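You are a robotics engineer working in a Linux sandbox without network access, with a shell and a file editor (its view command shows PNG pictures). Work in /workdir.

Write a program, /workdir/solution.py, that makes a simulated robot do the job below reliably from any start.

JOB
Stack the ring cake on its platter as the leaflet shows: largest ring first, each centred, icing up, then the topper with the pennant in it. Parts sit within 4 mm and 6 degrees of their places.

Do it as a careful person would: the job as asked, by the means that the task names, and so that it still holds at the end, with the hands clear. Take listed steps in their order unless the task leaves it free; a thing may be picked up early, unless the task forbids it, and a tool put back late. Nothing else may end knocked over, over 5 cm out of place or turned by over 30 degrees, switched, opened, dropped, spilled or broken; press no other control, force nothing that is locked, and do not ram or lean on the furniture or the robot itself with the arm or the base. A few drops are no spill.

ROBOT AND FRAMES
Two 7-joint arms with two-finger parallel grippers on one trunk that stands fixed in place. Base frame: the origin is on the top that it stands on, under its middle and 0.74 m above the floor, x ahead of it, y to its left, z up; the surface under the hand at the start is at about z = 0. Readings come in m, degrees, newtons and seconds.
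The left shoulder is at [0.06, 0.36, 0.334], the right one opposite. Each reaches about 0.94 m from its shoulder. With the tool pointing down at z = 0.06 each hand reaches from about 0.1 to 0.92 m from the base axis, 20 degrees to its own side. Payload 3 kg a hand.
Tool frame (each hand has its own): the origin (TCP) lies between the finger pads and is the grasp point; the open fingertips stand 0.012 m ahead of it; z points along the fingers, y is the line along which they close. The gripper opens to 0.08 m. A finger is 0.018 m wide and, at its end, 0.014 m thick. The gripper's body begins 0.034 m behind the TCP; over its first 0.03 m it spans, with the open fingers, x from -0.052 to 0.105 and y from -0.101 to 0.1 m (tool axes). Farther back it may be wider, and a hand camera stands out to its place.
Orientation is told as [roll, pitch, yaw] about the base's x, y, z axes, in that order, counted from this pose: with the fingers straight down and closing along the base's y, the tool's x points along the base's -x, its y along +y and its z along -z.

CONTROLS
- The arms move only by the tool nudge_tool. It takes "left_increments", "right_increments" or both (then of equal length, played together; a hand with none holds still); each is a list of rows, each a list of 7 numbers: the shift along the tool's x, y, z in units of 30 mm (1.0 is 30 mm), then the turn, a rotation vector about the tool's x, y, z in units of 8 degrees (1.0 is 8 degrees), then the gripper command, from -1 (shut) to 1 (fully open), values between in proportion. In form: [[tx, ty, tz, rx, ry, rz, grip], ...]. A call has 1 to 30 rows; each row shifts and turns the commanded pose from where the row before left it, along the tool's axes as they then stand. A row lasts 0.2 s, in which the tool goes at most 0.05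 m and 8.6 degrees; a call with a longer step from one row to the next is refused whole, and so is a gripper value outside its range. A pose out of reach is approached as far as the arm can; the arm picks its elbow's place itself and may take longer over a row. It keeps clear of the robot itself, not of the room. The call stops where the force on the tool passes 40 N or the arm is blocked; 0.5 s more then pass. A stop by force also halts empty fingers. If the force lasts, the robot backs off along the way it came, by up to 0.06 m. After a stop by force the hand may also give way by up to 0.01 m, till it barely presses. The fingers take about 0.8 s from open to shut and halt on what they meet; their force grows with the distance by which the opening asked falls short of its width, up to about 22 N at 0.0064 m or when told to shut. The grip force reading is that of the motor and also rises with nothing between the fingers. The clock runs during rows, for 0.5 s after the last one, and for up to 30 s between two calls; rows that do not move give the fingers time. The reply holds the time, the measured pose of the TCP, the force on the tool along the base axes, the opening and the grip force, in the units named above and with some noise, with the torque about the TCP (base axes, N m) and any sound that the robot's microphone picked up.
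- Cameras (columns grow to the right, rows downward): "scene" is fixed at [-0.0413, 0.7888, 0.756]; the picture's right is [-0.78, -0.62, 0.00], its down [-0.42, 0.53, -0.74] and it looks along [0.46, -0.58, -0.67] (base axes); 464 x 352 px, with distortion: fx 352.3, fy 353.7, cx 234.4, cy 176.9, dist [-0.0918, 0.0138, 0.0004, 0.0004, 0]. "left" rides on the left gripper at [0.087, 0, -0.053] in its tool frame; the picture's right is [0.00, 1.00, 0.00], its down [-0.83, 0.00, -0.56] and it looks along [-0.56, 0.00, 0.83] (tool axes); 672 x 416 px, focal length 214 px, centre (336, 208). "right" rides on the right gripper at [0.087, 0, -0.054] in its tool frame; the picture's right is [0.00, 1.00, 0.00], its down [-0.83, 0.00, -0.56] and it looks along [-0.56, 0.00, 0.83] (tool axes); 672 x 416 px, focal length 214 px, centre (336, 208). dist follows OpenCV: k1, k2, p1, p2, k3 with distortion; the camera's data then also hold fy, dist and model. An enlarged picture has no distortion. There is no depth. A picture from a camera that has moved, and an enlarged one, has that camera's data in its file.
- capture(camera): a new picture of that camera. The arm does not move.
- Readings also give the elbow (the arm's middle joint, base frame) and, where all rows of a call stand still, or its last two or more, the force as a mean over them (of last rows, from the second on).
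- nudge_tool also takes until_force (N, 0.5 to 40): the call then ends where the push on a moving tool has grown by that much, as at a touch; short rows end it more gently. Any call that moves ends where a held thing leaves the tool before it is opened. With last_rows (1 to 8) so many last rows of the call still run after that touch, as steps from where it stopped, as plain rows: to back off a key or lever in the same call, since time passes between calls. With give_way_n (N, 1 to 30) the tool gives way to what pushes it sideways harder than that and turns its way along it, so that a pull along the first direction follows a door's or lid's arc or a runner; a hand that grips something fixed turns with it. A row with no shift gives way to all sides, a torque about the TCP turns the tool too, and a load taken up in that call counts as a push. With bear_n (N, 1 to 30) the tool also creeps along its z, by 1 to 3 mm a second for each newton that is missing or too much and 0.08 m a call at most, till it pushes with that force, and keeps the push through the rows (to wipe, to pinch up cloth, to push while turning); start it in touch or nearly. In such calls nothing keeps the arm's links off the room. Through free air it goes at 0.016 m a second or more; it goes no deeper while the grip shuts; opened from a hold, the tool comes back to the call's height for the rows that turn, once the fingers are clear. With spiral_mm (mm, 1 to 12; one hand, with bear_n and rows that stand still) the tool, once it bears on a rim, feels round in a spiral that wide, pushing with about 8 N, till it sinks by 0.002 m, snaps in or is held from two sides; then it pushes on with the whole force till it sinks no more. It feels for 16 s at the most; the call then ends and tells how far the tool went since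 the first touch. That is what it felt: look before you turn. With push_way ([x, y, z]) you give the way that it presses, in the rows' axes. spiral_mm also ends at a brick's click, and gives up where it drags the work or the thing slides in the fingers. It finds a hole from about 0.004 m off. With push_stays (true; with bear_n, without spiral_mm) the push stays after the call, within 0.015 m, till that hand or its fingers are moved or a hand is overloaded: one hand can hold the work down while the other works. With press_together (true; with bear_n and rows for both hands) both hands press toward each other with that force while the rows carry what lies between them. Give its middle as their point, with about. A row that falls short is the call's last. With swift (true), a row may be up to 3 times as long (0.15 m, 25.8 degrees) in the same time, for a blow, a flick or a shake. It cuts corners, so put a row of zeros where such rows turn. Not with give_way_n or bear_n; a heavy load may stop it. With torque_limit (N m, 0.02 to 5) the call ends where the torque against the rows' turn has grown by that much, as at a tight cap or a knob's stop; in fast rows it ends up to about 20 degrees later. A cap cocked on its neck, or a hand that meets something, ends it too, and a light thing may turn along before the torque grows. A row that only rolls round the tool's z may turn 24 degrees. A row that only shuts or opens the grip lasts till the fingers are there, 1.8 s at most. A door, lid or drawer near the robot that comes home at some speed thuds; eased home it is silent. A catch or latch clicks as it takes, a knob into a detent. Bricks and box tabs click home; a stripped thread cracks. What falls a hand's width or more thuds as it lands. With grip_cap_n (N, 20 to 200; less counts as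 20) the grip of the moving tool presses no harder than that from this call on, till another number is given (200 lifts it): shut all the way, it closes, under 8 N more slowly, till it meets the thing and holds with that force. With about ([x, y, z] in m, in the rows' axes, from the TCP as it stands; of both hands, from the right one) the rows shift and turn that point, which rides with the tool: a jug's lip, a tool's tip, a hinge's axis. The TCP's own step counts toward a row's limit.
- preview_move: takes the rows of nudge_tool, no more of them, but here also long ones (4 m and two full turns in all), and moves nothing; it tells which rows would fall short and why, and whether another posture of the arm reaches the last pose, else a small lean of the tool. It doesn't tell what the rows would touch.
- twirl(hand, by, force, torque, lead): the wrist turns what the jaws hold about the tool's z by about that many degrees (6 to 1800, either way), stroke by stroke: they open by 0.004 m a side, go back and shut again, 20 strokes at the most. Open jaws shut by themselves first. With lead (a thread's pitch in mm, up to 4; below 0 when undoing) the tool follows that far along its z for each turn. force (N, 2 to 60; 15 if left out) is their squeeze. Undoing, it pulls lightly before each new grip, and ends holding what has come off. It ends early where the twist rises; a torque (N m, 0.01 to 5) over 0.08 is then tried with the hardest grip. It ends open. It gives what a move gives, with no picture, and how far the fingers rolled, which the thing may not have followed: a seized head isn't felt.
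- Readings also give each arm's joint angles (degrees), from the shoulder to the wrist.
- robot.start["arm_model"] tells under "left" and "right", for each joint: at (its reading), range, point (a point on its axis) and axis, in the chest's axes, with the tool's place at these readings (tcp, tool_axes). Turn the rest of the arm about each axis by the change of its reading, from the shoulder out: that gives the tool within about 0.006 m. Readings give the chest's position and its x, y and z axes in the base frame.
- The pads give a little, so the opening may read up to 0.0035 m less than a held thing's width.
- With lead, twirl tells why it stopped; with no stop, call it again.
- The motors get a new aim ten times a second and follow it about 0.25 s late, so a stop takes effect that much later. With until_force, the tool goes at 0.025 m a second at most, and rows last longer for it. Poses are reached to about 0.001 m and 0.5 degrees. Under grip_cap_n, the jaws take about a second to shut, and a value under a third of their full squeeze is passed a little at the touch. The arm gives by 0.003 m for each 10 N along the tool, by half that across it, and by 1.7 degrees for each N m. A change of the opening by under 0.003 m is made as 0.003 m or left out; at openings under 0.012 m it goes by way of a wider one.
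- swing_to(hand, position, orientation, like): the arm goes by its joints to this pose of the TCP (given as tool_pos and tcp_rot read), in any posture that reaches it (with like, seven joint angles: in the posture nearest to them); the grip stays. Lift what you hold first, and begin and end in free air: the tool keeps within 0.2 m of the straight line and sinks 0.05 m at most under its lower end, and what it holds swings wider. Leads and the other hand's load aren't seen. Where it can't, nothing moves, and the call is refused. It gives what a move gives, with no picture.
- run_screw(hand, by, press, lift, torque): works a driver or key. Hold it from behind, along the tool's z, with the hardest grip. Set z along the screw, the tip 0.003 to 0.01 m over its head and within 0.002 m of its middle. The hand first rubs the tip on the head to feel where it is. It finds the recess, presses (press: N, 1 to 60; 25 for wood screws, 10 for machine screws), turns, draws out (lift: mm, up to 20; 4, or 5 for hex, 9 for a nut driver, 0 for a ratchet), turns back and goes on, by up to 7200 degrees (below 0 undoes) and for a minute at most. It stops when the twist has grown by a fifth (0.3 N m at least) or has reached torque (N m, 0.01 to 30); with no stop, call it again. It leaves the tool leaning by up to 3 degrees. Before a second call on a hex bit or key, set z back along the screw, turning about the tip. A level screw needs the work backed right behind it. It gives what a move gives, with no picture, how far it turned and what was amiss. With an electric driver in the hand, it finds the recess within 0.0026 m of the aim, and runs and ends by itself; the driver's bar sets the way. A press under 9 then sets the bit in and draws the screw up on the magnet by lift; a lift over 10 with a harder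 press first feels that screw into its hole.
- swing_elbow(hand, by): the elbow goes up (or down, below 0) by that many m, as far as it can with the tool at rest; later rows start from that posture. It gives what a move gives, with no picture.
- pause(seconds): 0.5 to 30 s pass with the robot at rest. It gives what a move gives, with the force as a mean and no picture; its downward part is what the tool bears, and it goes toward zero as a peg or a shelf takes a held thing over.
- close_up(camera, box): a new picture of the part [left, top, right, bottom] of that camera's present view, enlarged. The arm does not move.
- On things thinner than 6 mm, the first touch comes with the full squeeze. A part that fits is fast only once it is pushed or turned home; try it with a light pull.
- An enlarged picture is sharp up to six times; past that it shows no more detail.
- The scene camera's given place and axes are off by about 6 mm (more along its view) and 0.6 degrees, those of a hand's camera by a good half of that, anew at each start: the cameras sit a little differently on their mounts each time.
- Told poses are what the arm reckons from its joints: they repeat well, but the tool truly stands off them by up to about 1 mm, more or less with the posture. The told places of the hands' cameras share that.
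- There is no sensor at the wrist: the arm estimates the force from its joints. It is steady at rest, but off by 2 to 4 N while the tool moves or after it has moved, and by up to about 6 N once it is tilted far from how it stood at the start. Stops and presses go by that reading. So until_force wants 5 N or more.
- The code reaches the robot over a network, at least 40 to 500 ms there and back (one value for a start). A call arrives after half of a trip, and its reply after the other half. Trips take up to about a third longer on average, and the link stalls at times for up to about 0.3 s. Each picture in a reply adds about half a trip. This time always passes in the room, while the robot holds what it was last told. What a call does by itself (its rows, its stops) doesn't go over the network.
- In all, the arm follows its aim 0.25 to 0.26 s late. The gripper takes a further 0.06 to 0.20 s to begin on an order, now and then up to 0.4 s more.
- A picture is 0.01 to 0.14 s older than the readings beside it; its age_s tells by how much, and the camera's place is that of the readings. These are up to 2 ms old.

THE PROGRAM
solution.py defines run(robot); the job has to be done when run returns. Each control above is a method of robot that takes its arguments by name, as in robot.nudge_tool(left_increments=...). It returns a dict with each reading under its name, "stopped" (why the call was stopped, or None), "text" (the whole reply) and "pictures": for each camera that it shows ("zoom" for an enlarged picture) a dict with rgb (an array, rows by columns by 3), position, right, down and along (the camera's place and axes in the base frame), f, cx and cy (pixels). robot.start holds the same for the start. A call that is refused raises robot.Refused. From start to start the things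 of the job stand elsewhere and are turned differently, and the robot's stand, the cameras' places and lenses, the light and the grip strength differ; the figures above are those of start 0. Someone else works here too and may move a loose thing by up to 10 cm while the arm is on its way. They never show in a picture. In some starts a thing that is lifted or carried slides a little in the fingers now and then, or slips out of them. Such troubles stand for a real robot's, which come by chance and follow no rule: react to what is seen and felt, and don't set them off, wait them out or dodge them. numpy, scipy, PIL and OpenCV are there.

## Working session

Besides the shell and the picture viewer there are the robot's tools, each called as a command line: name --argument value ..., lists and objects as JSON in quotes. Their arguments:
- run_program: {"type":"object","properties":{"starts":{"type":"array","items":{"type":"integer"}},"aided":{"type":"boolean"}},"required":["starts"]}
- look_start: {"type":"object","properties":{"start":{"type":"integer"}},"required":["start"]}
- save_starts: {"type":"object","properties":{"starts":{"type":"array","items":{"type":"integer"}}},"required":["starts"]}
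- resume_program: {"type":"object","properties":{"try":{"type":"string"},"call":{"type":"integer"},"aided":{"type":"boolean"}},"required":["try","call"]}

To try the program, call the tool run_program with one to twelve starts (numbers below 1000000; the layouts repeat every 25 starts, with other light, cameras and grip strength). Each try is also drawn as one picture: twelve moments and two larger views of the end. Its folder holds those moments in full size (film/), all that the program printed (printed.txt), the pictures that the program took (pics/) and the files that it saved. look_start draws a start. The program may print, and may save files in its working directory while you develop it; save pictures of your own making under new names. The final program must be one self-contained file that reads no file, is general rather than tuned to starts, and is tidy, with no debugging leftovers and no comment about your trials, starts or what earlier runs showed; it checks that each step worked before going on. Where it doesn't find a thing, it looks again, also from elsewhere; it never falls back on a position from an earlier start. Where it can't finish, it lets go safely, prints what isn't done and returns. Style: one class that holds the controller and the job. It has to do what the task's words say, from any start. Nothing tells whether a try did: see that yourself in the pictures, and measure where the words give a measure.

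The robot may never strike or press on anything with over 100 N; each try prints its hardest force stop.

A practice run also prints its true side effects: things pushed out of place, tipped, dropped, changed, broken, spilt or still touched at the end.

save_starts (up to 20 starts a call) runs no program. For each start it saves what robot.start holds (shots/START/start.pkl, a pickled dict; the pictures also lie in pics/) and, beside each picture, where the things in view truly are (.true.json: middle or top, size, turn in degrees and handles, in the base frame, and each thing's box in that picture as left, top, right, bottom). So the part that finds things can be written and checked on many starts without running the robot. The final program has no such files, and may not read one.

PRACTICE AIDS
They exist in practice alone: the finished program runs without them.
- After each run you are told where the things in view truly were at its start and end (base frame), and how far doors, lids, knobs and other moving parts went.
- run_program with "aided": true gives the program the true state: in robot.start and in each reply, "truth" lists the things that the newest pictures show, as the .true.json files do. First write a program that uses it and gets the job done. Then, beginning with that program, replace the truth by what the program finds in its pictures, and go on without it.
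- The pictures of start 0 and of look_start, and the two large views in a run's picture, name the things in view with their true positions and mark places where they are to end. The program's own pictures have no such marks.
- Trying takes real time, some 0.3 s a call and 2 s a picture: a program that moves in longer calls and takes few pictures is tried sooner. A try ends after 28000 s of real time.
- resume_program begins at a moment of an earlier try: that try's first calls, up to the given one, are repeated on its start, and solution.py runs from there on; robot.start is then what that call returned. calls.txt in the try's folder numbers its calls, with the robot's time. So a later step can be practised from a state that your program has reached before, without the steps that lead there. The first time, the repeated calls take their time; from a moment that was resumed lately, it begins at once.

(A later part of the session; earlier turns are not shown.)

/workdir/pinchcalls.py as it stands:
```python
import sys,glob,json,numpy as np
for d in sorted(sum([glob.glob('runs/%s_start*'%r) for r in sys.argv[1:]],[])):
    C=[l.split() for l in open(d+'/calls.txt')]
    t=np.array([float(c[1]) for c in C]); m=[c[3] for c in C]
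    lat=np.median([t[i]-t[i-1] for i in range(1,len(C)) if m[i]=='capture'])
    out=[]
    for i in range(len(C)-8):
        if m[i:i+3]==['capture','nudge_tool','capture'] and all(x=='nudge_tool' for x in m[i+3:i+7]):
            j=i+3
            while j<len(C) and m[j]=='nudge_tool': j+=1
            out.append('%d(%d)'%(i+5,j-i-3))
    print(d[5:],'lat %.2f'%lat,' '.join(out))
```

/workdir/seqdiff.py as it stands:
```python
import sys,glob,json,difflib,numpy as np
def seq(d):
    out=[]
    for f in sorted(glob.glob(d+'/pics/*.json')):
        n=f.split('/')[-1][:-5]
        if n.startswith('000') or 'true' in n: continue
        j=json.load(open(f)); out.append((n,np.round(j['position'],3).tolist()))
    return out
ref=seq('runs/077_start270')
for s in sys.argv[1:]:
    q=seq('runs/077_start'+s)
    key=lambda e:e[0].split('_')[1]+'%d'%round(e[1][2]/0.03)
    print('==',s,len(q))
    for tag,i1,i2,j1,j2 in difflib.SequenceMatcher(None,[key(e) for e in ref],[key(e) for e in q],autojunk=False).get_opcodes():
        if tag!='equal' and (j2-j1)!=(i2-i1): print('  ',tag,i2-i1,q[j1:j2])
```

run_program --starts '[282,283,284,285,286,287,288,289,290,291,292,293]'

```text
start 282: the program ran to its end; ended at 711 s after 436 calls; force stops 0; side effects: none; picture: runs/083_start282/film.png
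truly, at the start (base frame, m): almond cake ring middle [0.44, -0.205, 0.012], turned -90.0 degrees; almond cake ring middle [0.445, -0.025, 0.012], turned -90.0 degrees; almond cake ring middle [0.511, 0.494, 0.012], turned -79.0 degrees; almond cake ring middle [0.285, 0.055, 0.012], turned -90.0 degrees; almond cake ring middle [0.31, 0.435, 0.012], turned -90.0 degrees; almond cake ring middle [0.295, -0.09, 0.012], turned -90.0 degrees; almond cake ring middle [0.271, -0.213, 0.012], turned -117.0 degrees; almond cake ring middle [0.47, 0.12, 0.012], turned -90.0 degrees; almond cake ring middle [0.46, 0.348, 0.012], turned -172.0 degrees; almond cake ring middle [0.338, 0.576, 0.012], turned -93.0 degrees; almond cake ring middle [0.44, -0.205, 0.012], turned -90.0 degrees; striped cake topper middle [0.485, 0.275, 0.029], turned -90.0 degrees; cake pennant middle [0.485, 0.19, 0.046], turned -90.0 degrees; ring cake leaflet middle [0.63, 0.145, 0.133], turned -90.0 degrees; pastry board middle [0.36, 0.145, 0.013], turned -90.0 degrees; cake platter middle [0.3, 0.25, 0.015], turned -90.0 degrees
truly, at the end (base frame, m): almond cake ring middle [0.298, 0.25, 0.032], turned 10.0 degrees; almond cake ring middle [0.298, 0.25, 0.045], turned -65.0 degrees; almond cake ring middle [0.299, 0.25, 0.058], turned -110.0 degrees; almond cake ring middle [0.299, 0.25, 0.071], turned -95.0 degrees; almond cake ring middle [0.3, 0.249, 0.084], turned -140.0 degrees; almond cake ring middle [0.299, 0.25, 0.097], turned -65.0 degrees; almond cake ring middle [0.299, 0.25, 0.11], turned -109.0 degrees; almond cake ring middle [0.299, 0.25, 0.123], turned -65.0 degrees; almond cake ring middle [0.3, 0.25, 0.136], turned -170.0 degrees; almond cake ring middle [0.3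, 0.25, 0.149], turned -157.0 degrees; almond cake ring middle [0.299, 0.251, 0.162], turned -81.0 degrees; striped cake topper middle [0.3, 0.25, 0.178], turned -89.0 degrees; cake pennant middle [0.3, 0.23, 0.215], turned -86.0 degrees
The cake is stacked, with topper and pennant.

start 283: the program ran to its end; ended at 630 s after 437 calls; force stops 0; side effects: none; picture: runs/083_start283/film.png
truly, at the start (base frame, m): almond cake ring middle [0.44, -0.205, 0.012], turned -90.0 degrees; almond cake ring middle [0.445, -0.025, 0.012], turned -90.0 degrees; almond cake ring middle [0.458, 0.482, 0.012], turned 89.0 degrees; almond cake ring middle [0.285, 0.055, 0.012], turned -90.0 degrees; almond cake ring middle [0.31, 0.435, 0.012], turned -90.0 degrees; almond cake ring middle [0.295, -0.09, 0.012], turned -90.0 degrees; almond cake ring middle [0.281, -0.21, 0.012], turned 179.0 degrees; almond cake ring middle [0.47, 0.12, 0.012], turned -90.0 degrees; almond cake ring middle [0.465, 0.36, 0.012], turned -90.0 degrees; almond cake ring middle [0.33, 0.548, 0.012], turned -90.0 degrees; almond cake ring middle [0.44, -0.205, 0.012], turned -90.0 degrees; striped cake topper middle [0.485, 0.275, 0.029], turned -90.0 degrees; cake pennant middle [0.485, 0.19, 0.046], turned -90.0 degrees; ring cake leaflet middle [0.63, 0.145, 0.133], turned -90.0 degrees; pastry board middle [0.36, 0.145, 0.013], turned -90.0 degrees; cake platter middle [0.3, 0.25, 0.015], turned -90.0 degrees
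truly, at the end (base frame, m): almond cake ring middle [0.3, 0.248, 0.032], turned 10.0 degrees; almond cake ring middle [0.299, 0.25, 0.045], turned -65.0 degrees; almond cake ring middle [0.3, 0.251, 0.058], turned 40.0 degrees; almond cake ring middle [0.3, 0.25, 0.071], turned -95.0 degrees; almond cake ring middle [0.299, 0.25, 0.084], turned -140.0 degrees; almond cake ring middle [0.301, 0.249, 0.097], turned -65.0 degrees; almond cake ring middle [0.3, 0.25, 0.11], turned -169.0 degrees; almond cake ring middle [0.3, 0.25, 0.123], turned -65.0 degrees; almond cake ring middle [0.3, 0.25, 0.136], turned -110.0 degrees; almond cake ring middle [0.3, 0.25, 0.149], turned -156.0 degrees; almond cake ring middle [0.3, 0.25, 0.162], turned -52.0 degrees; striped cake topper middle [0.301, 0.249, 0.178], turned -89.0 degrees; cake pennant middle [0.301, 0.229, 0.215], turned -87.0 degrees
The cake is stacked, with topper and pennant.

start 284: the program ran to its end; ended at 662 s after 459 calls; force stops 0; side effects: none; picture: runs/083_start284/film.png
truly, at the start (base frame, m): almond cake ring middle [0.44, -0.255, 0.012], turned -90.0 degrees; almond cake ring middle [0.445, -0.075, 0.012], turned -90.0 degrees; almond cake ring middle [0.51, 0.436, 0.012], turned 178.0 degrees; almond cake ring middle [0.285, 0.005, 0.012], turned -90.0 degrees; almond cake ring middle [0.31, 0.385, 0.012], turned -90.0 degrees; almond cake ring middle [0.295, -0.14, 0.012], turned -90.0 degrees; almond cake ring middle [0.29, -0.275, 0.012], turned -90.0 degrees; almond cake ring middle [0.47, 0.07, 0.012], turned -90.0 degrees; almond cake ring middle [0.465, 0.31, 0.012], turned -90.0 degrees; almond cake ring middle [0.33, 0.498, 0.012], turned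 -90.0 degrees; almond cake ring middle [0.44, -0.255, 0.012], turned -90.0 degrees; striped cake topper middle [0.485, 0.225, 0.029], turned -90.0 degrees; cake pennant middle [0.485, 0.14, 0.046], turned -90.0 degrees; ring cake leaflet middle [0.63, 0.095, 0.133], turned -90.0 degrees; cake platter middle [0.3, 0.2, 0.015], turned -90.0 degrees; pastry board middle [0.36, 0.095, 0.013], turned -90.0 degrees
truly, at the end (base frame, m): almond cake ring middle [0.3, 0.199, 0.032], turned -30.0 degrees; almond cake ring middle [0.3, 0.199, 0.045], turned -45.0 degrees; almond cake ring middle [0.3, 0.2, 0.058], turned 119.0 degrees; almond cake ring middle [0.3, 0.2, 0.071], turned -75.0 degrees; almond cake ring middle [0.3, 0.2, 0.084], turned -119.0 degrees; almond cake ring middle [0.3, 0.2, 0.097], turned -45.0 degrees; almond cake ring middle [0.3, 0.2, 0.11], turned -60.0 degrees; almond cake ring middle [0.3, 0.2, 0.123], turned -75.0 degrees; almond cake ring middle [0.3, 0.201, 0.136], turned -120.0 degrees; almond cake ring middle [0.3, 0.2, 0.149], turned -136.0 degrees; almond cake ring middle [0.3, 0.2, 0.162], turned -32.0 degrees; striped cake topper middle [0.301, 0.201, 0.178], turned -89.0 degrees; cake pennant middle [0.301, 0.181, 0.216], turned -89.0 degrees
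The cake is stacked, with topper and pennant.

start 285: the program ran to its end; ended at 677 s after 465 calls; force stops 0; side effects: none; picture: runs/083_start285/film.png
truly, at the start (base frame, m): almond cake ring middle [0.44, -0.205, 0.012], turned -90.0 degrees; almond cake ring middle [0.445, -0.025, 0.012], turned -90.0 degrees; almond cake ring middle [0.45, 0.495, 0.012], turned -90.0 degrees; almond cake ring middle [0.285, 0.055, 0.012], turned -90.0 degrees; almond cake ring middle [0.31, 0.435, 0.012], turned -90.0 degrees; almond cake ring middle [0.295, -0.09, 0.012], turned -90.0 degrees; almond cake ring middle [0.281, -0.207, 0.012], turned -75.0 degrees; almond cake ring middle [0.47, 0.12, 0.012], turned -90.0 degrees; almond cake ring middle [0.465, 0.36, 0.012], turned -90.0 degrees; almond cake ring middle [0.33, 0.548, 0.012], turned -90.0 degrees; almond cake ring middle [0.44, -0.205, 0.012], turned -90.0 degrees; striped cake topper middle [0.485, 0.275, 0.029], turned -90.0 degrees; cake pennant middle [0.485, 0.19, 0.046], turned -90.0 degrees; ring cake leaflet middle [0.63, 0.145, 0.133], turned -90.0 degrees; cake platter middle [0.3, 0.25, 0.015], turned -90.0 degrees
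truly, at the end (base frame, m): almond cake ring middle [0.299, 0.25, 0.032], turned 10.0 degrees; almond cake ring middle [0.299, 0.249, 0.045], turned -65.0 degrees; almond cake ring middle [0.3, 0.25, 0.058], turned -140.0 degrees; almond cake ring middle [0.299, 0.25, 0.071], turned -95.0 degrees; almond cake ring middle [0.3, 0.25, 0.084], turned -140.0 degrees; almond cake ring middle [0.3, 0.25, 0.097], turned -65.0 degrees; almond cake ring middle [0.3, 0.25, 0.11], turned -50.0 degrees; almond cake ring middle [0.3, 0.25, 0.123], turned -67.0 degrees; almond cake ring middle [0.3, 0.25, 0.136], turned -112.0 degrees; almond cake ring middle [0.3, 0.25, 0.149], turned -158.0 degrees; almond cake ring middle [0.3, 0.25, 0.162], turned -84.0 degrees; striped cake topper middle [0.3, 0.251, 0.178], turned -89.0 degrees; cake pennant middle [0.301, 0.231, 0.215], turned -85.0 degrees
The cake is stacked, with topper and pennant.

start 286: the program ran to its end; ended at 604 s after 456 calls; force stops 0; side effects: none; picture: runs/083_start286/film.png
truly, at the start (base frame, m): almond cake ring middle [0.44, -0.255, 0.012], turned -90.0 degrees; almond cake ring middle [0.445, -0.075, 0.012], turned -90.0 degrees; almond cake ring middle [0.45, 0.445, 0.012], turned -90.0 degrees; almond cake ring middle [0.285, 0.005, 0.012], turned -90.0 degrees; almond cake ring middle [0.31, 0.385, 0.012], turned -90.0 degrees; almond cake ring middle [0.295, -0.14, 0.012], turned -90.0 degrees; almond cake ring middle [0.29, -0.275, 0.012], turned -90.0 degrees; almond cake ring middle [0.47, 0.07, 0.012], turned -90.0 degrees; almond cake ring middle [0.465, 0.31, 0.012], turned -90.0 degrees; almond cake ring middle [0.33, 0.498, 0.012], turned -90.0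 degrees; almond cake ring middle [0.44, -0.255, 0.012], turned -90.0 degrees; striped cake topper middle [0.485, 0.225, 0.029], turned -90.0 degrees; cake pennant middle [0.485, 0.14, 0.046], turned -90.0 degrees; ring cake leaflet middle [0.63, 0.095, 0.133], turned -90.0 degrees; yellow t-shirt middle [0.356, -0.425, 0.045], its own corners (two of the hem, then the upper outer ends) [[0.354, -0.488, 0.007], [0.351, -0.436, 0.006], [0.452, -0.369, 0.006], [0.273, -0.474, 0.006]], the middle of its top edge [0.38, -0.372, 0.021], 16% lying open; pastry board middle [0.36, 0.095, 0.013], turned -90.0 degrees
truly, at the end (base frame, m): almond cake ring middle [0.3, 0.198, 0.032], turned -30.0 degrees; almond cake ring middle [0.3, 0.199, 0.045], turned -45.0 degrees; almond cake ring middle [0.3, 0.2, 0.058], turned -150.0 degrees; almond cake ring middle [0.3, 0.2, 0.071], turned -75.0 degrees; almond cake ring middle [0.3, 0.201, 0.084], turned -120.0 degrees; almond cake ring middle [0.301, 0.2, 0.097], turned -74.0 degrees; almond cake ring middle [0.301, 0.2, 0.11], turned -59.0 degrees; almond cake ring middle [0.301, 0.199, 0.123], turned -74.0 degrees; almond cake ring middle [0.3, 0.201, 0.136], turned -119.0 degrees; almond cake ring middle [0.3, 0.201, 0.149], turned -136.0 degrees; almond cake ring middle [0.301, 0.199, 0.162], turned -31.0 degrees; striped cake topper middle [0.301, 0.199, 0.178], turned -83.0 degrees; cake pennant middle [0.301, 0.179, 0.215], turned -90.0 degrees
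The cake is stacked, with topper and pennant.

start 287: the program ran to its end; ended at 789 s after 439 calls; force stops 0; side effects: none; picture: runs/083_start287/film.png
truly, at the start (base frame, m): almond cake ring middle [0.44, -0.205, 0.012], turned -90.0 degrees; almond cake ring middle [0.445, -0.025, 0.012], turned -90.0 degrees; almond cake ring middle [0.45, 0.495, 0.012], turned -90.0 degrees; almond cake ring middle [0.285, 0.055, 0.012], turned -90.0 degrees; almond cake ring middle [0.31, 0.435, 0.012], turned -90.0 degrees; almond cake ring middle [0.295, -0.09, 0.012], turned -90.0 degrees; almond cake ring middle [0.29, -0.225, 0.012], turned -90.0 degrees; almond cake ring middle [0.47, 0.12, 0.012], turned -90.0 degrees; almond cake ring middle [0.465, 0.36, 0.012], turned -90.0 degrees; almond cake ring middle [0.311, 0.574, 0.012], turned 35.0 degrees; almond cake ring middle [0.44, -0.205, 0.012], turned -90.0 degrees; striped cake topper middle [0.485, 0.275, 0.029], turned -90.0 degrees; cake pennant middle [0.485, 0.19, 0.046], turned -90.0 degrees; ring cake leaflet middle [0.63, 0.145, 0.133], turned -90.0 degrees; cake platter middle [0.3, 0.25, 0.015], turned -90.0 degrees; pastry board middle [0.36, 0.145, 0.013], turned -90.0 degrees
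truly, at the end (base frame, m): almond cake ring middle [0.301, 0.249, 0.032], turned 10.0 degrees; almond cake ring middle [0.3, 0.248, 0.045], turned -65.0 degrees; almond cake ring middle [0.3, 0.251, 0.058], turned -140.0 degrees; almond cake ring middle [0.301, 0.25, 0.071], turned -95.0 degrees; almond cake ring middle [0.301, 0.25, 0.084], turned -139.0 degrees; almond cake ring middle [0.301, 0.25, 0.097], turned -65.0 degrees; almond cake ring middle [0.301, 0.249, 0.11], turned -79.0 degrees; almond cake ring middle [0.301, 0.25, 0.123], turned -65.0 degrees; almond cake ring middle [0.3, 0.25, 0.136], turned -110.0 degrees; almond cake ring middle [0.3, 0.251, 0.149], turned -35.0 degrees; almond cake ring middle [0.301, 0.25, 0.162], turned -51.0 degrees; striped cake topper middle [0.301, 0.251, 0.178], turned -87.0 degrees; cake pennant middle [0.301, 0.23, 0.215], turned -88.0 degrees
The cake is stacked, with topper and pennant.

start 288: the program ran to its end; ended at 588 s after 453 calls; force stops 0; side effects: none; picture: runs/083_start288/film.png
truly, at the start (base frame, m): almond cake ring middle [0.44, -0.205, 0.012], turned -90.0 degrees; almond cake ring middle [0.445, -0.025, 0.012], turned -90.0 degrees; almond cake ring middle [0.45, 0.495, 0.012], turned -90.0 degrees; almond cake ring middle [0.285, 0.055, 0.012], turned -90.0 degrees; almond cake ring middle [0.31, 0.435, 0.012], turned -90.0 degrees; almond cake ring middle [0.295, -0.09, 0.012], turned -90.0 degrees; almond cake ring middle [0.29, -0.225, 0.012], turned -90.0 degrees; almond cake ring middle [0.47, 0.12, 0.012], turned -90.0 degrees; almond cake ring middle [0.465, 0.36, 0.012], turned -90.0 degrees; almond cake ring middle [0.324, 0.582, 0.012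], turned -152.0 degrees; almond cake ring middle [0.44, -0.205, 0.012], turned -90.0 degrees; striped cake topper middle [0.485, 0.275, 0.029], turned -90.0 degrees; cake pennant middle [0.485, 0.19, 0.046], turned -90.0 degrees; ring cake leaflet middle [0.63, 0.145, 0.133], turned -90.0 degrees; cake platter middle [0.3, 0.25, 0.015], turned -90.0 degrees; pastry board middle [0.36, 0.145, 0.013], turned -90.0 degrees
truly, at the end (base frame, m): almond cake ring middle [0.299, 0.25, 0.032], turned 10.0 degrees; almond cake ring middle [0.299, 0.249, 0.045], turned -65.0 degrees; almond cake ring middle [0.3, 0.251, 0.058], turned -140.0 degrees; almond cake ring middle [0.3, 0.249, 0.071], turned -95.0 degrees; almond cake ring middle [0.3, 0.249, 0.084], turned -140.0 degrees; almond cake ring middle [0.3, 0.249, 0.097], turned -65.0 degrees; almond cake ring middle [0.299, 0.25, 0.11], turned -80.0 degrees; almond cake ring middle [0.3, 0.249, 0.123], turned -66.0 degrees; almond cake ring middle [0.3, 0.25, 0.136], turned -112.0 degrees; almond cake ring middle [0.299, 0.25, 0.149], turned 142.0 degrees; almond cake ring middle [0.3, 0.25, 0.162], turned -83.0 degrees; striped cake topper middle [0.3, 0.25, 0.178], turned -89.0 degrees; cake pennant middle [0.301, 0.23, 0.215], turned -86.0 degrees
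The cake is stacked, with topper and pennant.

start 289: the program ran to its end; ended at 565 s after 438 calls; force stops 0; side effects: none; picture: runs/083_start289/film.png
truly, at the start (base frame, m): almond cake ring middle [0.44, -0.205, 0.012], turned -90.0 degrees; almond cake ring middle [0.445, -0.025, 0.012], turned -90.0 degrees; almond cake ring middle [0.483, 0.487, 0.012], turned -97.0 degrees; almond cake ring middle [0.285, 0.055, 0.012], turned -90.0 degrees; almond cake ring middle [0.31, 0.435, 0.012], turned -90.0 degrees; almond cake ring middle [0.295, -0.09, 0.012], turned -90.0 degrees; almond cake ring middle [0.47, 0.12, 0.012], turned -90.0 degrees; almond cake ring middle [0.465, 0.36, 0.012], turned -90.0 degrees; almond cake ring middle [0.33, 0.548, 0.012], turned -90.0 degrees; almond cake ring middle [0.44, -0.205, 0.012], turned -90.0 degrees; striped cake topper middle [0.485, 0.275, 0.029], turned -90.0 degrees; cake pennant middle [0.485, 0.19, 0.046], turned -90.0 degrees; ring cake leaflet middle [0.634, 0.15, 0.133], turned -90.0 degrees; cake platter middle [0.3, 0.25, 0.015], turned -90.0 degrees; pastry board middle [0.36, 0.145, 0.013], turned -90.0 degrees
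truly, at the end (base frame, m): almond cake ring middle [0.299, 0.25, 0.032], turned 10.0 degrees; almond cake ring middle [0.299, 0.249, 0.045], turned -65.0 degrees; almond cake ring middle [0.3, 0.25, 0.058], turned -140.0 degrees; almond cake ring middle [0.299, 0.249, 0.071], turned -95.0 degrees; almond cake ring middle [0.3, 0.249, 0.084], turned -140.0 degrees; almond cake ring middle [0.299, 0.249, 0.097], turned -65.0 degrees; almond cake ring middle [0.299, 0.25, 0.11], turned -81.0 degrees; almond cake ring middle [0.3, 0.25, 0.123], turned -66.0 degrees; almond cake ring middle [0.3, 0.25, 0.136], turned -112.0 degrees; almond cake ring middle [0.3, 0.249, 0.149], turned -158.0 degrees; almond cake ring middle [0.299, 0.25, 0.162], turned -81.0 degrees; striped cake topper middle [0.299, 0.25, 0.178], turned -90.0 degrees; cake pennant middle [0.3, 0.23, 0.216], turned -88.0 degrees
The cake is stacked, with topper and pennant.

start 290: the program ran to its end; ended at 652 s after 478 calls; force stops 0; side effects: none; picture: runs/083_start290/film.png
truly, at the start (base frame, m): almond cake ring middle [0.44, -0.255, 0.012], turned -90.0 degrees; almond cake ring middle [0.445, -0.075, 0.012], turned -90.0 degrees; almond cake ring middle [0.45, 0.445, 0.012], turned -90.0 degrees; almond cake ring middle [0.285, 0.005, 0.012], turned -90.0 degrees; almond cake ring middle [0.31, 0.385, 0.012], turned -90.0 degrees; almond cake ring middle [0.295, -0.14, 0.012], turned -90.0 degrees; almond cake ring middle [0.284, -0.264, 0.012], turned -111.0 degrees; almond cake ring middle [0.47, 0.07, 0.012], turned -90.0 degrees; almond cake ring middle [0.465, 0.31, 0.012], turned -90.0 degrees; almond cake ring middle [0.331, 0.525, 0.012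], turned -61.0 degrees; almond cake ring middle [0.44, -0.255, 0.012], turned -90.0 degrees; striped cake topper middle [0.485, 0.225, 0.029], turned -90.0 degrees; cake pennant middle [0.485, 0.14, 0.046], turned -90.0 degrees; ring cake leaflet middle [0.63, 0.095, 0.133], turned -90.0 degrees; pastry board middle [0.36, 0.095, 0.013], turned -90.0 degrees; yellow t-shirt middle [0.356, -0.425, 0.045], its own corners (two of the hem, then the upper outer ends) [[0.354, -0.488, 0.007], [0.351, -0.436, 0.006], [0.452, -0.369, 0.006], [0.273, -0.474, 0.006]], the middle of its top edge [0.38, -0.372, 0.021], 16% lying open
truly, at the end (base frame, m): almond cake ring middle [0.299, 0.2, 0.032], turned -30.0 degrees; almond cake ring middle [0.299, 0.2, 0.045], turned -45.0 degrees; almond cake ring middle [0.3, 0.2, 0.058], turned -120.0 degrees; almond cake ring middle [0.299, 0.2, 0.071], turned -75.0 degrees; almond cake ring middle [0.301, 0.199, 0.084], turned -120.0 degrees; almond cake ring middle [0.299, 0.2, 0.097], turned -75.0 degrees; almond cake ring middle [0.299, 0.199, 0.11], turned -90.0 degrees; almond cake ring middle [0.3, 0.2, 0.123], turned -76.0 degrees; almond cake ring middle [0.3, 0.201, 0.136], turned -121.0 degrees; almond cake ring middle [0.299, 0.201, 0.149], turned -138.0 degrees; almond cake ring middle [0.3, 0.2, 0.162], turned -34.0 degrees; striped cake topper middle [0.3, 0.201, 0.178], turned -89.0 degrees; cake pennant middle [0.301, 0.181, 0.215], turned -87.0 degrees
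The cake is stacked, with topper and pennant.

start 291: the program ran to its end; ended at 677 s after 454 calls; force stops 0; side effects: none; picture: runs/083_start291/film.png
truly, at the start (base frame, m): almond cake ring middle [0.44, -0.255, 0.012], turned -90.0 degrees; almond cake ring middle [0.445, -0.075, 0.012], turned -90.0 degrees; almond cake ring middle [0.45, 0.445, 0.012], turned -90.0 degrees; almond cake ring middle [0.285, 0.005, 0.012], turned -90.0 degrees; almond cake ring middle [0.31, 0.385, 0.012], turned -90.0 degrees; almond cake ring middle [0.295, -0.14, 0.012], turned -90.0 degrees; almond cake ring middle [0.29, -0.275, 0.012], turned -90.0 degrees; almond cake ring middle [0.47, 0.07, 0.012], turned -90.0 degrees; almond cake ring middle [0.449, 0.314, 0.012], turned -73.0 degrees; almond cake ring middle [0.33, 0.498, 0.012], turned -90.0 degrees; almond cake ring middle [0.44, -0.255, 0.012], turned -90.0 degrees; striped cake topper middle [0.485, 0.225, 0.029], turned -90.0 degrees; cake pennant middle [0.485, 0.14, 0.046], turned -90.0 degrees; ring cake leaflet middle [0.63, 0.095, 0.133], turned -90.0 degrees; pastry board middle [0.36, 0.095, 0.013], turned -90.0 degrees; cake platter middle [0.3, 0.2, 0.015], turned -90.0 degrees
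truly, at the end (base frame, m): almond cake ring middle [0.3, 0.201, 0.032], turned -30.0 degrees; almond cake ring middle [0.3, 0.2, 0.045], turned -45.0 degrees; almond cake ring middle [0.299, 0.2, 0.058], turned -150.0 degrees; almond cake ring middle [0.301, 0.2, 0.071], turned -75.0 degrees; almond cake ring middle [0.3, 0.199, 0.084], turned -120.0 degrees; almond cake ring middle [0.3, 0.201, 0.097], turned -45.0 degrees; almond cake ring middle [0.301, 0.2, 0.11], turned -60.0 degrees; almond cake ring middle [0.301, 0.201, 0.123], turned -76.0 degrees; almond cake ring middle [0.3, 0.2, 0.136], turned -91.0 degrees; almond cake ring middle [0.3, 0.199, 0.149], turned -136.0 degrees; almond cake ring middle [0.3, 0.2, 0.162], turned -30.0 degrees; striped cake topper middle [0.301, 0.2, 0.178], turned -89.0 degrees; cake pennant middle [0.301, 0.18, 0.215], turned -88.0 degrees
The cake is stacked, with topper and pennant.

start 292: the program ran to its end; ended at 616 s after 442 calls; force stops 0; side effects: none; picture: runs/083_start292/film.png
truly, at the start (base frame, m): almond cake ring middle [0.44, -0.255, 0.012], turned -90.0 degrees; almond cake ring middle [0.445, -0.075, 0.012], turned -90.0 degrees; almond cake ring middle [0.45, 0.445, 0.012], turned -90.0 degrees; almond cake ring middle [0.285, 0.005, 0.012], turned -90.0 degrees; almond cake ring middle [0.31, 0.385, 0.012], turned -90.0 degrees; almond cake ring middle [0.295, -0.14, 0.012], turned -90.0 degrees; almond cake ring middle [0.47, 0.07, 0.012], turned -90.0 degrees; almond cake ring middle [0.465, 0.31, 0.012], turned -90.0 degrees; almond cake ring middle [0.33, 0.498, 0.012], turned -90.0 degrees; almond cake ring middle [0.44, -0.255, 0.012], turned -90.0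 degrees; striped cake topper middle [0.485, 0.225, 0.029], turned -90.0 degrees; cake pennant middle [0.485, 0.14, 0.046], turned -90.0 degrees; ring cake leaflet middle [0.63, 0.095, 0.133], turned -90.0 degrees; pastry board middle [0.36, 0.095, 0.013], turned -90.0 degrees; yellow t-shirt middle [0.356, -0.425, 0.045], its own corners (two of the hem, then the upper outer ends) [[0.354, -0.488, 0.007], [0.351, -0.436, 0.006], [0.452, -0.369, 0.006], [0.273, -0.474, 0.006]], the middle of its top edge [0.38, -0.372, 0.021], 16% lying open; cake platter middle [0.3, 0.2, 0.015], turned -90.0 degrees
truly, at the end (base frame, m): almond cake ring middle [0.3, 0.2, 0.032], turned -30.0 degrees; almond cake ring middle [0.3, 0.2, 0.045], turned -46.0 degrees; almond cake ring middle [0.3, 0.2, 0.058], turned -121.0 degrees; almond cake ring middle [0.3, 0.2, 0.071], turned -76.0 degrees; almond cake ring middle [0.3, 0.2, 0.084], turned -121.0 degrees; almond cake ring middle [0.3, 0.2, 0.097], turned -76.0 degrees; almond cake ring middle [0.3, 0.201, 0.11], turned -150.0 degrees; almond cake ring middle [0.301, 0.201, 0.123], turned -75.0 degrees; almond cake ring middle [0.301, 0.199, 0.136], turned -121.0 degrees; almond cake ring middle [0.3, 0.201, 0.149], turned -136.0 degrees; almond cake ring middle [0.301, 0.2, 0.162], turned -31.0 degrees; striped cake topper middle [0.301, 0.2, 0.178], turned -82.0 degrees; cake pennant middle [0.301, 0.18, 0.216], turned -90.0 degrees
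The cake is stacked, with topper and pennant.

start 293: the program ran to its end; ended at 624 s after 435 calls; force stops 0; side effects: none; picture: runs/083_start293/film.png
truly, at the start (base frame, m): almond cake ring middle [0.44, -0.205, 0.012], turned -90.0 degrees; almond cake ring middle [0.445, -0.025, 0.012], turned -90.0 degrees; almond cake ring middle [0.45, 0.495, 0.012], turned -90.0 degrees; almond cake ring middle [0.285, 0.055, 0.012], turned -90.0 degrees; almond cake ring middle [0.31, 0.435, 0.012], turned -90.0 degrees; almond cake ring middle [0.295, -0.09, 0.012], turned -90.0 degrees; almond cake ring middle [0.29, -0.225, 0.012], turned -90.0 degrees; almond cake ring middle [0.47, 0.12, 0.012], turned -90.0 degrees; almond cake ring middle [0.465, 0.36, 0.012], turned -90.0 degrees; almond cake ring middle [0.33, 0.548, 0.012], turned -90.0 degrees; almond cake ring middle [0.44, -0.205, 0.012], turned -90.0 degrees; striped cake topper middle [0.485, 0.275, 0.029], turned -90.0 degrees; cake pennant middle [0.485, 0.19, 0.046], turned -90.0 degrees; ring cake leaflet middle [0.63, 0.145, 0.133], turned -90.0 degrees; cake platter middle [0.3, 0.25, 0.015], turned -90.0 degrees; pastry board middle [0.36, 0.145, 0.013], turned -90.0 degrees
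truly, at the end (base frame, m): almond cake ring middle [0.299, 0.251, 0.032], turned 10.0 degrees; almond cake ring middle [0.299, 0.25, 0.045], turned -66.0 degrees; almond cake ring middle [0.3, 0.25, 0.058], turned -141.0 degrees; almond cake ring middle [0.299, 0.25, 0.071], turned -96.0 degrees; almond cake ring middle [0.3, 0.25, 0.084], turned -141.0 degrees; almond cake ring middle [0.299, 0.249, 0.097], turned -66.0 degrees; almond cake ring middle [0.299, 0.25, 0.11], turned -80.0 degrees; almond cake ring middle [0.299, 0.25, 0.123], turned -67.0 degrees; almond cake ring middle [0.3, 0.25, 0.136], turned -112.0 degrees; almond cake ring middle [0.3, 0.25, 0.149], turned -157.0 degrees; almond cake ring middle [0.299, 0.25, 0.162], turned -81.0 degrees; striped cake topper middle [0.299, 0.249, 0.178], turned -90.0 degrees; cake pennant middle [0.3, 0.229, 0.215], turned -86.0 degrees
The cake is stacked, with topper and pennant.
```

```bash
cd /workdir; python3 oval.py 083; python3 pinchcalls.py 083; sed -i 's/runs\/077_start'"'"'+s/runs\/'"'"'+s/' seqdiff.py; python3 seqdiff.py $(for s in $(seq 282 293); do echo 083_start$s; done)
```

```text
083_start282 70: r17.6 0.2%(0.02) | 70: r17.6 0.2%(0.02) | 60: r13.0 0.3%(0.02) | 60: r13.0 0.4%(0.02) | 50: r8.8 0.3%(0.02)
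083_start283 70: r19.0 0.1%(0.02) | 70: r19.0 0.1%(0.02) | 60: r14.0 0.1%(0.01) | 60: r14.0 0.1%(0.01) | 50: r8.5 0.2%(0.02)
083_start284 70: r18.3 0.1%(0.02) | 70: r18.3 0.1%(0.02) | 60: r13.5 0.1%(0.02) | 60: r13.5 0.2%(0.02) | 50: r8.2 0.4%(0.02)
083_start285 70: r18.2 0.2%(0.02) | 70: r18.2 0.1%(0.02) | 60: r13.4 0.1%(0.02) | 60: r13.4 0.1%(0.02) | 50: r8.6 0.1%(0.02)
083_start286 70: r17.8 0.1%(0.01) | 70: r17.8 0.2%(0.02) | 60: r13.1 0.1%(0.02) | 60: r13.1 0.1%(0.02) | 50: r8.4 0.2%(0.02)
083_start287 70: r18.5 0.1%(0.03) | 70: r18.5 0.0%(0.03) | 60: r13.6 0.0%(0.02) | 60: r13.6 0.1%(0.02) | 50: r8.7 0.2%(0.02)
083_start288 70: r18.4 0.1%(0.03) | 70: r18.5 0.2%(0.02) | 60: r13.5 0.1%(0.02) | 60: r13.6 0.1%(0.01) | 50: r8.7 0.3%(0.02)
083_start289 70: r18.1 0.1%(0.02) | 70: r18.1 0.1%(0.02) | 60: r13.3 0.3%(0.02) | 60: r13.3 0.1%(0.02) | 50: r8.8 0.3%(0.02)
083_start290 70: r18.4 0.0%(0.03) | 70: r18.4 0.1%(0.03) | 60: r13.5 0.1%(0.02) | 60: r13.5 0.1%(0.02) | 50: r8.7 0.3%(0.02) | 50: r8.6 0.3%(0.02)
083_start291 70: r17.7 0.1%(0.03) | 70: r17.7 0.1%(0.02) | 60: r13.0 0.1%(0.01) | 60: r13.0 0.1%(0.03) | 50: r8.8 0.1%(0.03)
083_start292 70: r18.6 0.1%(0.03) | 70: r18.6 0.1%(0.02) | 60: r13.6 0.1%(0.01) | 60: r13.6 0.1%(0.01) | 50: r8.6 0.2%(0.02)
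083_start293 70: r17.8 0.1%(0.02) | 70: r17.8 0.1%(0.02) | 60: r13.1 0.1%(0.02) | 60: r13.1 0.0%(0.02) | 50: r8.7 0.8%(0.02)
083_start282 lat 0.40 39(5) 47(4) 71(5) 79(4) 105(4) 112(4) 138(4) 145(4) 171(4) 178(4) 204(4) 211(4) 235(4) 242(4) 266(4) 273(4) 299(7) 309(4) 333(7) 343(4) 369(6) 378(4)
083_start283 lat 0.20 38(5) 46(4) 70(5) 78(4) 104(4) 111(4) 137(4) 144(4) 170(4) 177(4) 203(4) 210(4) 234(4) 241(4) 265(4) 272(4) 298(7) 308(4) 332(7) 342(4) 368(8) 379(4)
083_start284 lat 0.20 39(5) 47(4) 71(5) 79(4) 105(4) 112(4) 138(4) 145(4) 171(4) 178(4) 224(4) 231(4) 255(4) 262(4) 286(4) 293(4) 319(6) 328(4) 352(8) 363(4) 389(6) 398(4)
083_start285 lat 0.20 38(5) 46(4) 70(5) 99(4) 106(4) 132(4) 139(4) 165(4) 172(4) 198(4) 205(4) 231(4) 238(4) 262(4) 269(4) 293(4) 300(4) 326(7) 336(4) 360(8) 371(4) 397(7) 407(4)
083_start286 lat 0.10 38(5) 46(4) 70(5) 78(4) 104(4) 111(4) 137(4) 144(4) 170(4) 177(4) 203(5) 211(4) 235(4) 242(4) 266(4) 273(4) 319(6) 328(4) 352(8) 363(4) 389(6) 398(4)
083_start287 lat 0.50 39(5) 47(4) 71(5) 79(4) 105(4) 112(4) 138(4) 145(4) 171(4) 178(4) 204(4) 211(4) 235(4) 242(4) 266(4) 273(4) 299(7) 309(4) 333(8) 344(4) 370(8) 381(4)
083_start288 lat 0.10 38(5) 46(4) 70(5) 78(4) 104(4) 111(4) 137(4) 144(4) 170(4) 177(4) 203(4) 210(4) 234(4) 241(4) 265(4) 272(4) 298(6) 307(4) 343(8) 354(4) 380(12) 395(4)
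083_start289 lat 0.10 39(5) 47(4) 71(5) 79(4) 105(4) 112(4) 138(4) 145(4) 171(4) 178(4) 204(4) 211(4) 235(4) 242(4) 266(4) 273(4) 299(8) 310(4) 334(7) 344(4) 370(7) 380(4)
083_start290 lat 0.10 39(5) 47(4) 71(5) 79(4) 105(4) 112(4) 138(4) 145(4) 171(4) 178(4) 204(4) 211(4) 235(4) 242(4) 266(4) 273(4) 319(7) 329(4) 353(6) 362(4) 388(6) 397(4)
083_start291 lat 0.20 39(5) 47(4) 71(5) 79(4) 105(4) 112(4) 138(4) 145(4) 171(4) 178(4) 224(4) 231(4) 255(4) 262(4) 286(4) 293(4) 319(6) 328(4) 352(6) 361(4) 387(6) 396(4)
083_start292 lat 0.20 39(5) 47(4) 71(5) 79(4) 105(4) 112(4) 138(4) 145(4) 171(4) 178(4) 204(4) 211(4) 235(4) 242(4) 266(4) 273(4) 299(8) 310(4) 334(7) 344(4) 370(8) 381(4)
083_start293 lat 0.20 38(5) 46(4) 70(5) 78(4) 104(4) 111(4) 137(4) 144(4) 170(4) 177(4) 203(4) 210(4) 234(4) 241(4) 265(4) 272(4) 298(6) 307(4) 331(7) 341(4) 367(7) 377(4)
== 083_start282 127
   insert 0 [('127_left', [0.448, 0.493, 0.127]), ('133_left', [0.448, 0.493, 0.127])]
   delete 2 []
== 083_start283 127
== 083_start284 136
   insert 0 [('127_left', [0.452, 0.46, 0.128]), ('132_left', [0.451, 0.46, 0.127])]
   delete 2 []
   insert 0 [('240_right', [0.294, -0.141, 0.36]), ('245_right', [0.301, 0.201, 0.278]), ('246_zoom', [0.301, 0.201, 0.278]), ('250_right', [0.349, -0.159, 0.206]), ('251_zoom', [0.349, -0.159, 0.205]), ('255_right', [0.261, -0.16, 0.147]), ('257_right', [0.261, -0.159, 0.102])]
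   insert 0 [('498_zoom', [0.301, 0.119, 0.342]), ('499_zoom', [0.475, 0.375, 0.294])]
== 083_start285 136
   insert 0 [('095_right', [0.444, -0.025, 0.36]), ('099_right', [0.299, 0.25, 0.3]), ('100_zoom', [0.299, 0.25, 0.3]), ('105_right', [0.298, 0.25, 0.225]), ('106_zoom', [0.298, 0.25, 0.226]), ('111_right', [0.444, -0.027, 0.205]), ('112_zoom', [0.444, -0.027, 0.205]), ('117_right', [0.383, -0.097, 0.147]), ('119_right', [0.383, -0.098, 0.102])]
== 083_start286 134
   insert 0 [('124_left', [0.39, 0.467, 0.128]), ('130_left', [0.39, 0.467, 0.127])]
   delete 2 []
   insert 0 [('329_zoom', [0.466, 0.309, 0.204]), ('335_left', [0.412, 0.342, 0.173]), ('337_left', [0.411, 0.344, 0.128]), ('341_left', [0.466, 0.311, 0.36]), ('346_left', [0.302, 0.198, 0.316]), ('347_zoom', [0.302, 0.198, 0.316]), ('351_left', [0.456, 0.408, 0.205])]
== 083_start287 127
   insert 0 [('129_left', [0.39, 0.474, 0.128]), ('135_left', [0.39, 0.474, 0.127])]
   delete 2 []
== 083_start288 129
   insert 0 [('361_right', [0.359, 0.143, 0.36]), ('367_left', [0.36, 0.422, 0.36])]
== 083_start289 127
   insert 0 [('125_left', [0.422, 0.473, 0.128]), ('131_left', [0.422, 0.473, 0.127])]
   delete 2 []
== 083_start290 139
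   insert 0 [('125_left', [0.396, 0.477, 0.128]), ('131_left', [0.395, 0.477, 0.127])]
   delete 2 []
   insert 0 [('328_zoom', [0.465, 0.309, 0.205]), ('335_left', [0.409, 0.341, 0.173]), ('337_left', [0.41, 0.341, 0.128]), ('341_left', [0.466, 0.31, 0.36]), ('345_left', [0.299, 0.2, 0.316]), ('346_zoom', [0.299, 0.2, 0.316]), ('350_left', [0.447, 0.364, 0.205])]
   insert 0 [('465_left', [0.485, 0.224, 0.36]), ('469_left', [0.3, 0.201, 0.355]), ('470_zoom', [0.3, 0.201, 0.355]), ('476_zoom', [0.418, 0.169, 0.167]), ('478_zoom', [0.418, 0.169, 0.122])]
== 083_start291 134
   insert 0 [('126_left', [0.391, 0.466, 0.128]), ('132_left', [0.39, 0.466, 0.126])]
   delete 2 []
   insert 0 [('241_right', [0.295, -0.139, 0.36]), ('245_right', [0.301, 0.2, 0.278]), ('246_zoom', [0.301, 0.2, 0.278]), ('251_right', [0.345, -0.174, 0.205]), ('252_zoom', [0.345, -0.174, 0.205]), ('256_right', [0.258, -0.172, 0.148]), ('258_right', [0.258, -0.171, 0.102])]
== 083_start292 129
   insert 0 [('125_left', [0.401, 0.485, 0.128]), ('131_left', [0.4, 0.485, 0.127])]
   delete 2 []
   insert 0 [('480_zoom', [0.302, 0.12, 0.343]), ('481_zoom', [0.475, 0.374, 0.294])]
== 083_start293 127
```

View /workdir/runs/083_start290/film.png

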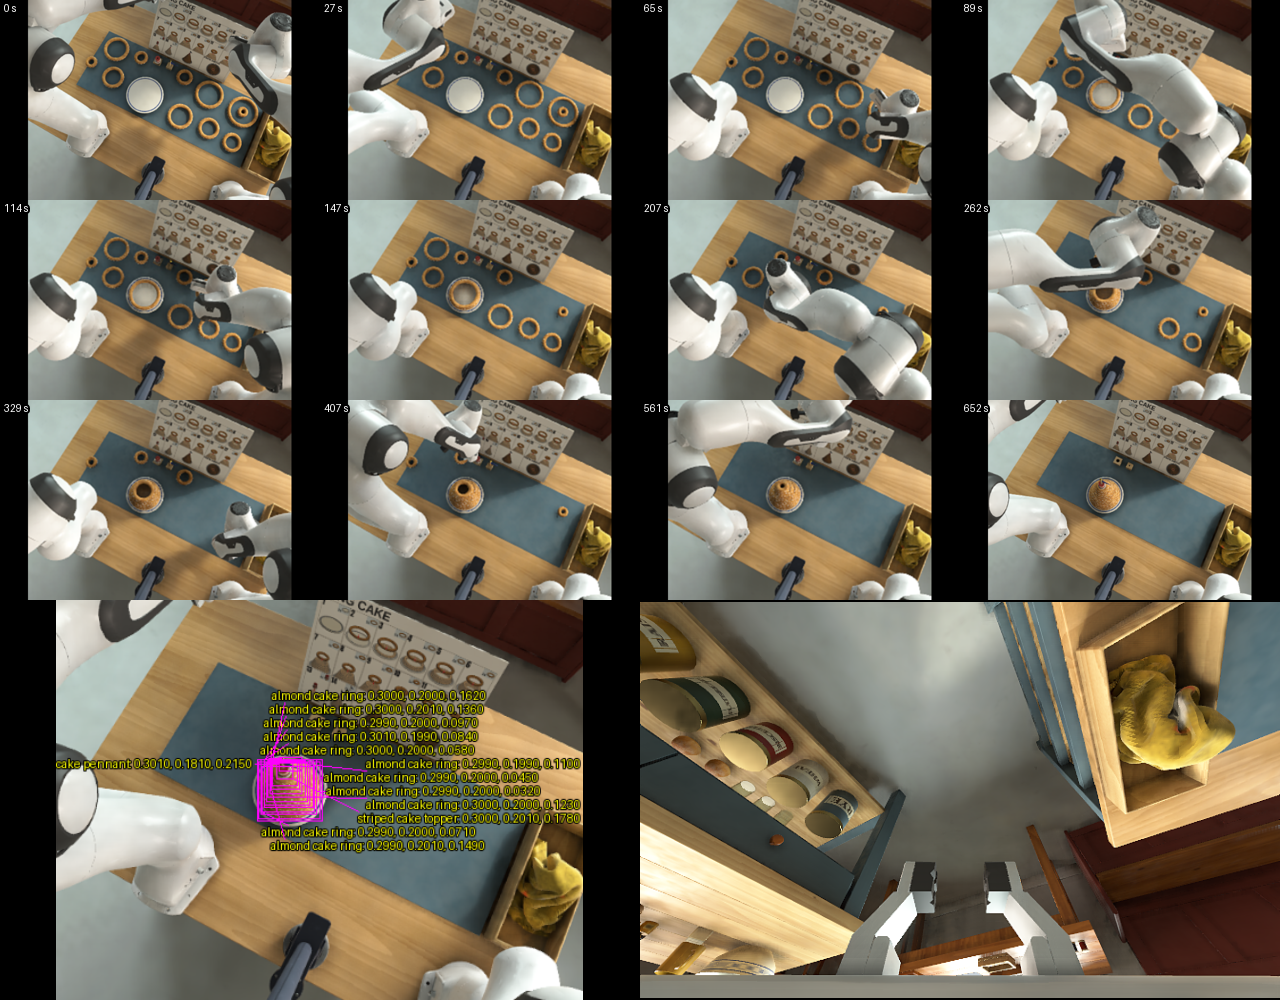

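```bash
cd /workdir; sed -n '64,82p' runs/083_start285/calls.txt | cut -c1-200; echo; sed -n '405,432p' runs/083_start290/calls.txt | cut -c1-200; echo;  sed -n '290,305p' runs/083_start290/calls.txt | cut -c1-200; ls runs/083_start285/pics | grep png | sed -n '20,36p' | xargs; ls runs/083_start290/pics | grep png | tail -24 | xargs; cat mont.py | head -20
```

```text
64 108.5 s swing_to
65 110.5 s nudge_tool
66 110.7 s capture
67 112.2 s nudge_tool
68 112.4 s capture
69 113.4 s nudge_tool
70 115.9 s nudge_tool
71 117.0 s nudge_tool
72 118.6 s nudge_tool
73 120.5 s nudge_tool
74 122.4 s swing_to
75 123.5 s nudge_tool
76 123.7 s capture
77 125.3 s nudge_tool
78 127.5 s swing_to
79 129.0 s nudge_tool
80 129.2 s capture
81 129.5 s close_up
82 131.0 s nudge_tool

405 542.5 s swing_to
406 544.3 s nudge_tool
407 544.4 s close_up
408 545.8 s nudge_tool
409 545.9 s close_up
410 546.8 s nudge_tool
411 548.3 s nudge_tool
412 549.5 s nudge_tool
413 550.9 s nudge_tool
414 552.5 s nudge_tool
415 556.8 s swing_to
416 557.6 s nudge_tool
417 561.1 s swing_to
418 562.1 s nudge_tool
419 562.3 s capture
420 563.5 s nudge_tool
421 565.3 s swing_to
422 566.3 s nudge_tool
423 566.4 s capture
424 566.6 s close_up
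425 568.2 s nudge_tool
426 572.3 s swing_to
427 573.1 s nudge_tool
428 577.4 s swing_to
429 579.2 s nudge_tool
430 579.3 s close_up
431 580.6 s nudge_tool
432 580.9 s close_up

290 396.4 s nudge_tool
291 401.6 s swing_to
292 402.4 s nudge_tool
293 405.1 s swing_to
294 406.9 s nudge_tool
295 407.0 s capture
296 408.3 s nudge_tool
297 408.5 s capture
298 410.4 s nudge_tool
299 411.8 s swing_to
300 413.1 s nudge_tool
301 413.2 s capture
302 414.4 s nudge_tool
303 416.2 s swing_to
304 417.4 s nudge_tool
305 417.6 s capture
083_right.png 085_right.png 095_right.png 099_right.png 100_zoom.png 105_right.png 106_zoom.png 111_right.png 112_zoom.png 117_right.png 119_right.png 125_right.png 127_right.png 135_right.png 136_zoom.png 141_right.png 142_zoom.png
437_right.png 439_right.png 447_right.png 448_zoom.png 452_zoom.png 454_zoom.png 465_left.png 469_left.png 470_zoom.png 476_zoom.png 478_zoom.png 483_zoom.png 486_zoom.png 487_right.png 494_right.png 498_zoom.png 500_zoom.png 506_right.png 509_zoom.png 510_zoom.png 512_zoom.png 513_zoom.png 517_zoom.png 518_zoom.png
import sys
from PIL import Image
# usage: mont.py out cols scale [r] files...
out,cols,sc=sys.argv[1],int(sys.argv[2]),float(sys.argv[3]); fs=sys.argv[4:]
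rot=False
if fs[0]=='r': rot=True; fs=fs[1:]
ims=[Image.open(f).convert('RGB') for f in fs]
ims=[i.resize((int(i.width*sc),int(i.height*sc)),Image.LANCZOS) for i in ims]
if rot: ims=[i.rotate(180) for i in ims]
w=max(i.width for i in ims);h=max(i.height for i in ims)
W=Image.new('RGB',(w*cols,h*((len(ims)+cols-1)//cols)))
for k,i in enumerate(ims): W.paste(i,(w*(k%cols),h*(k//cols)))
W.save(out)
```

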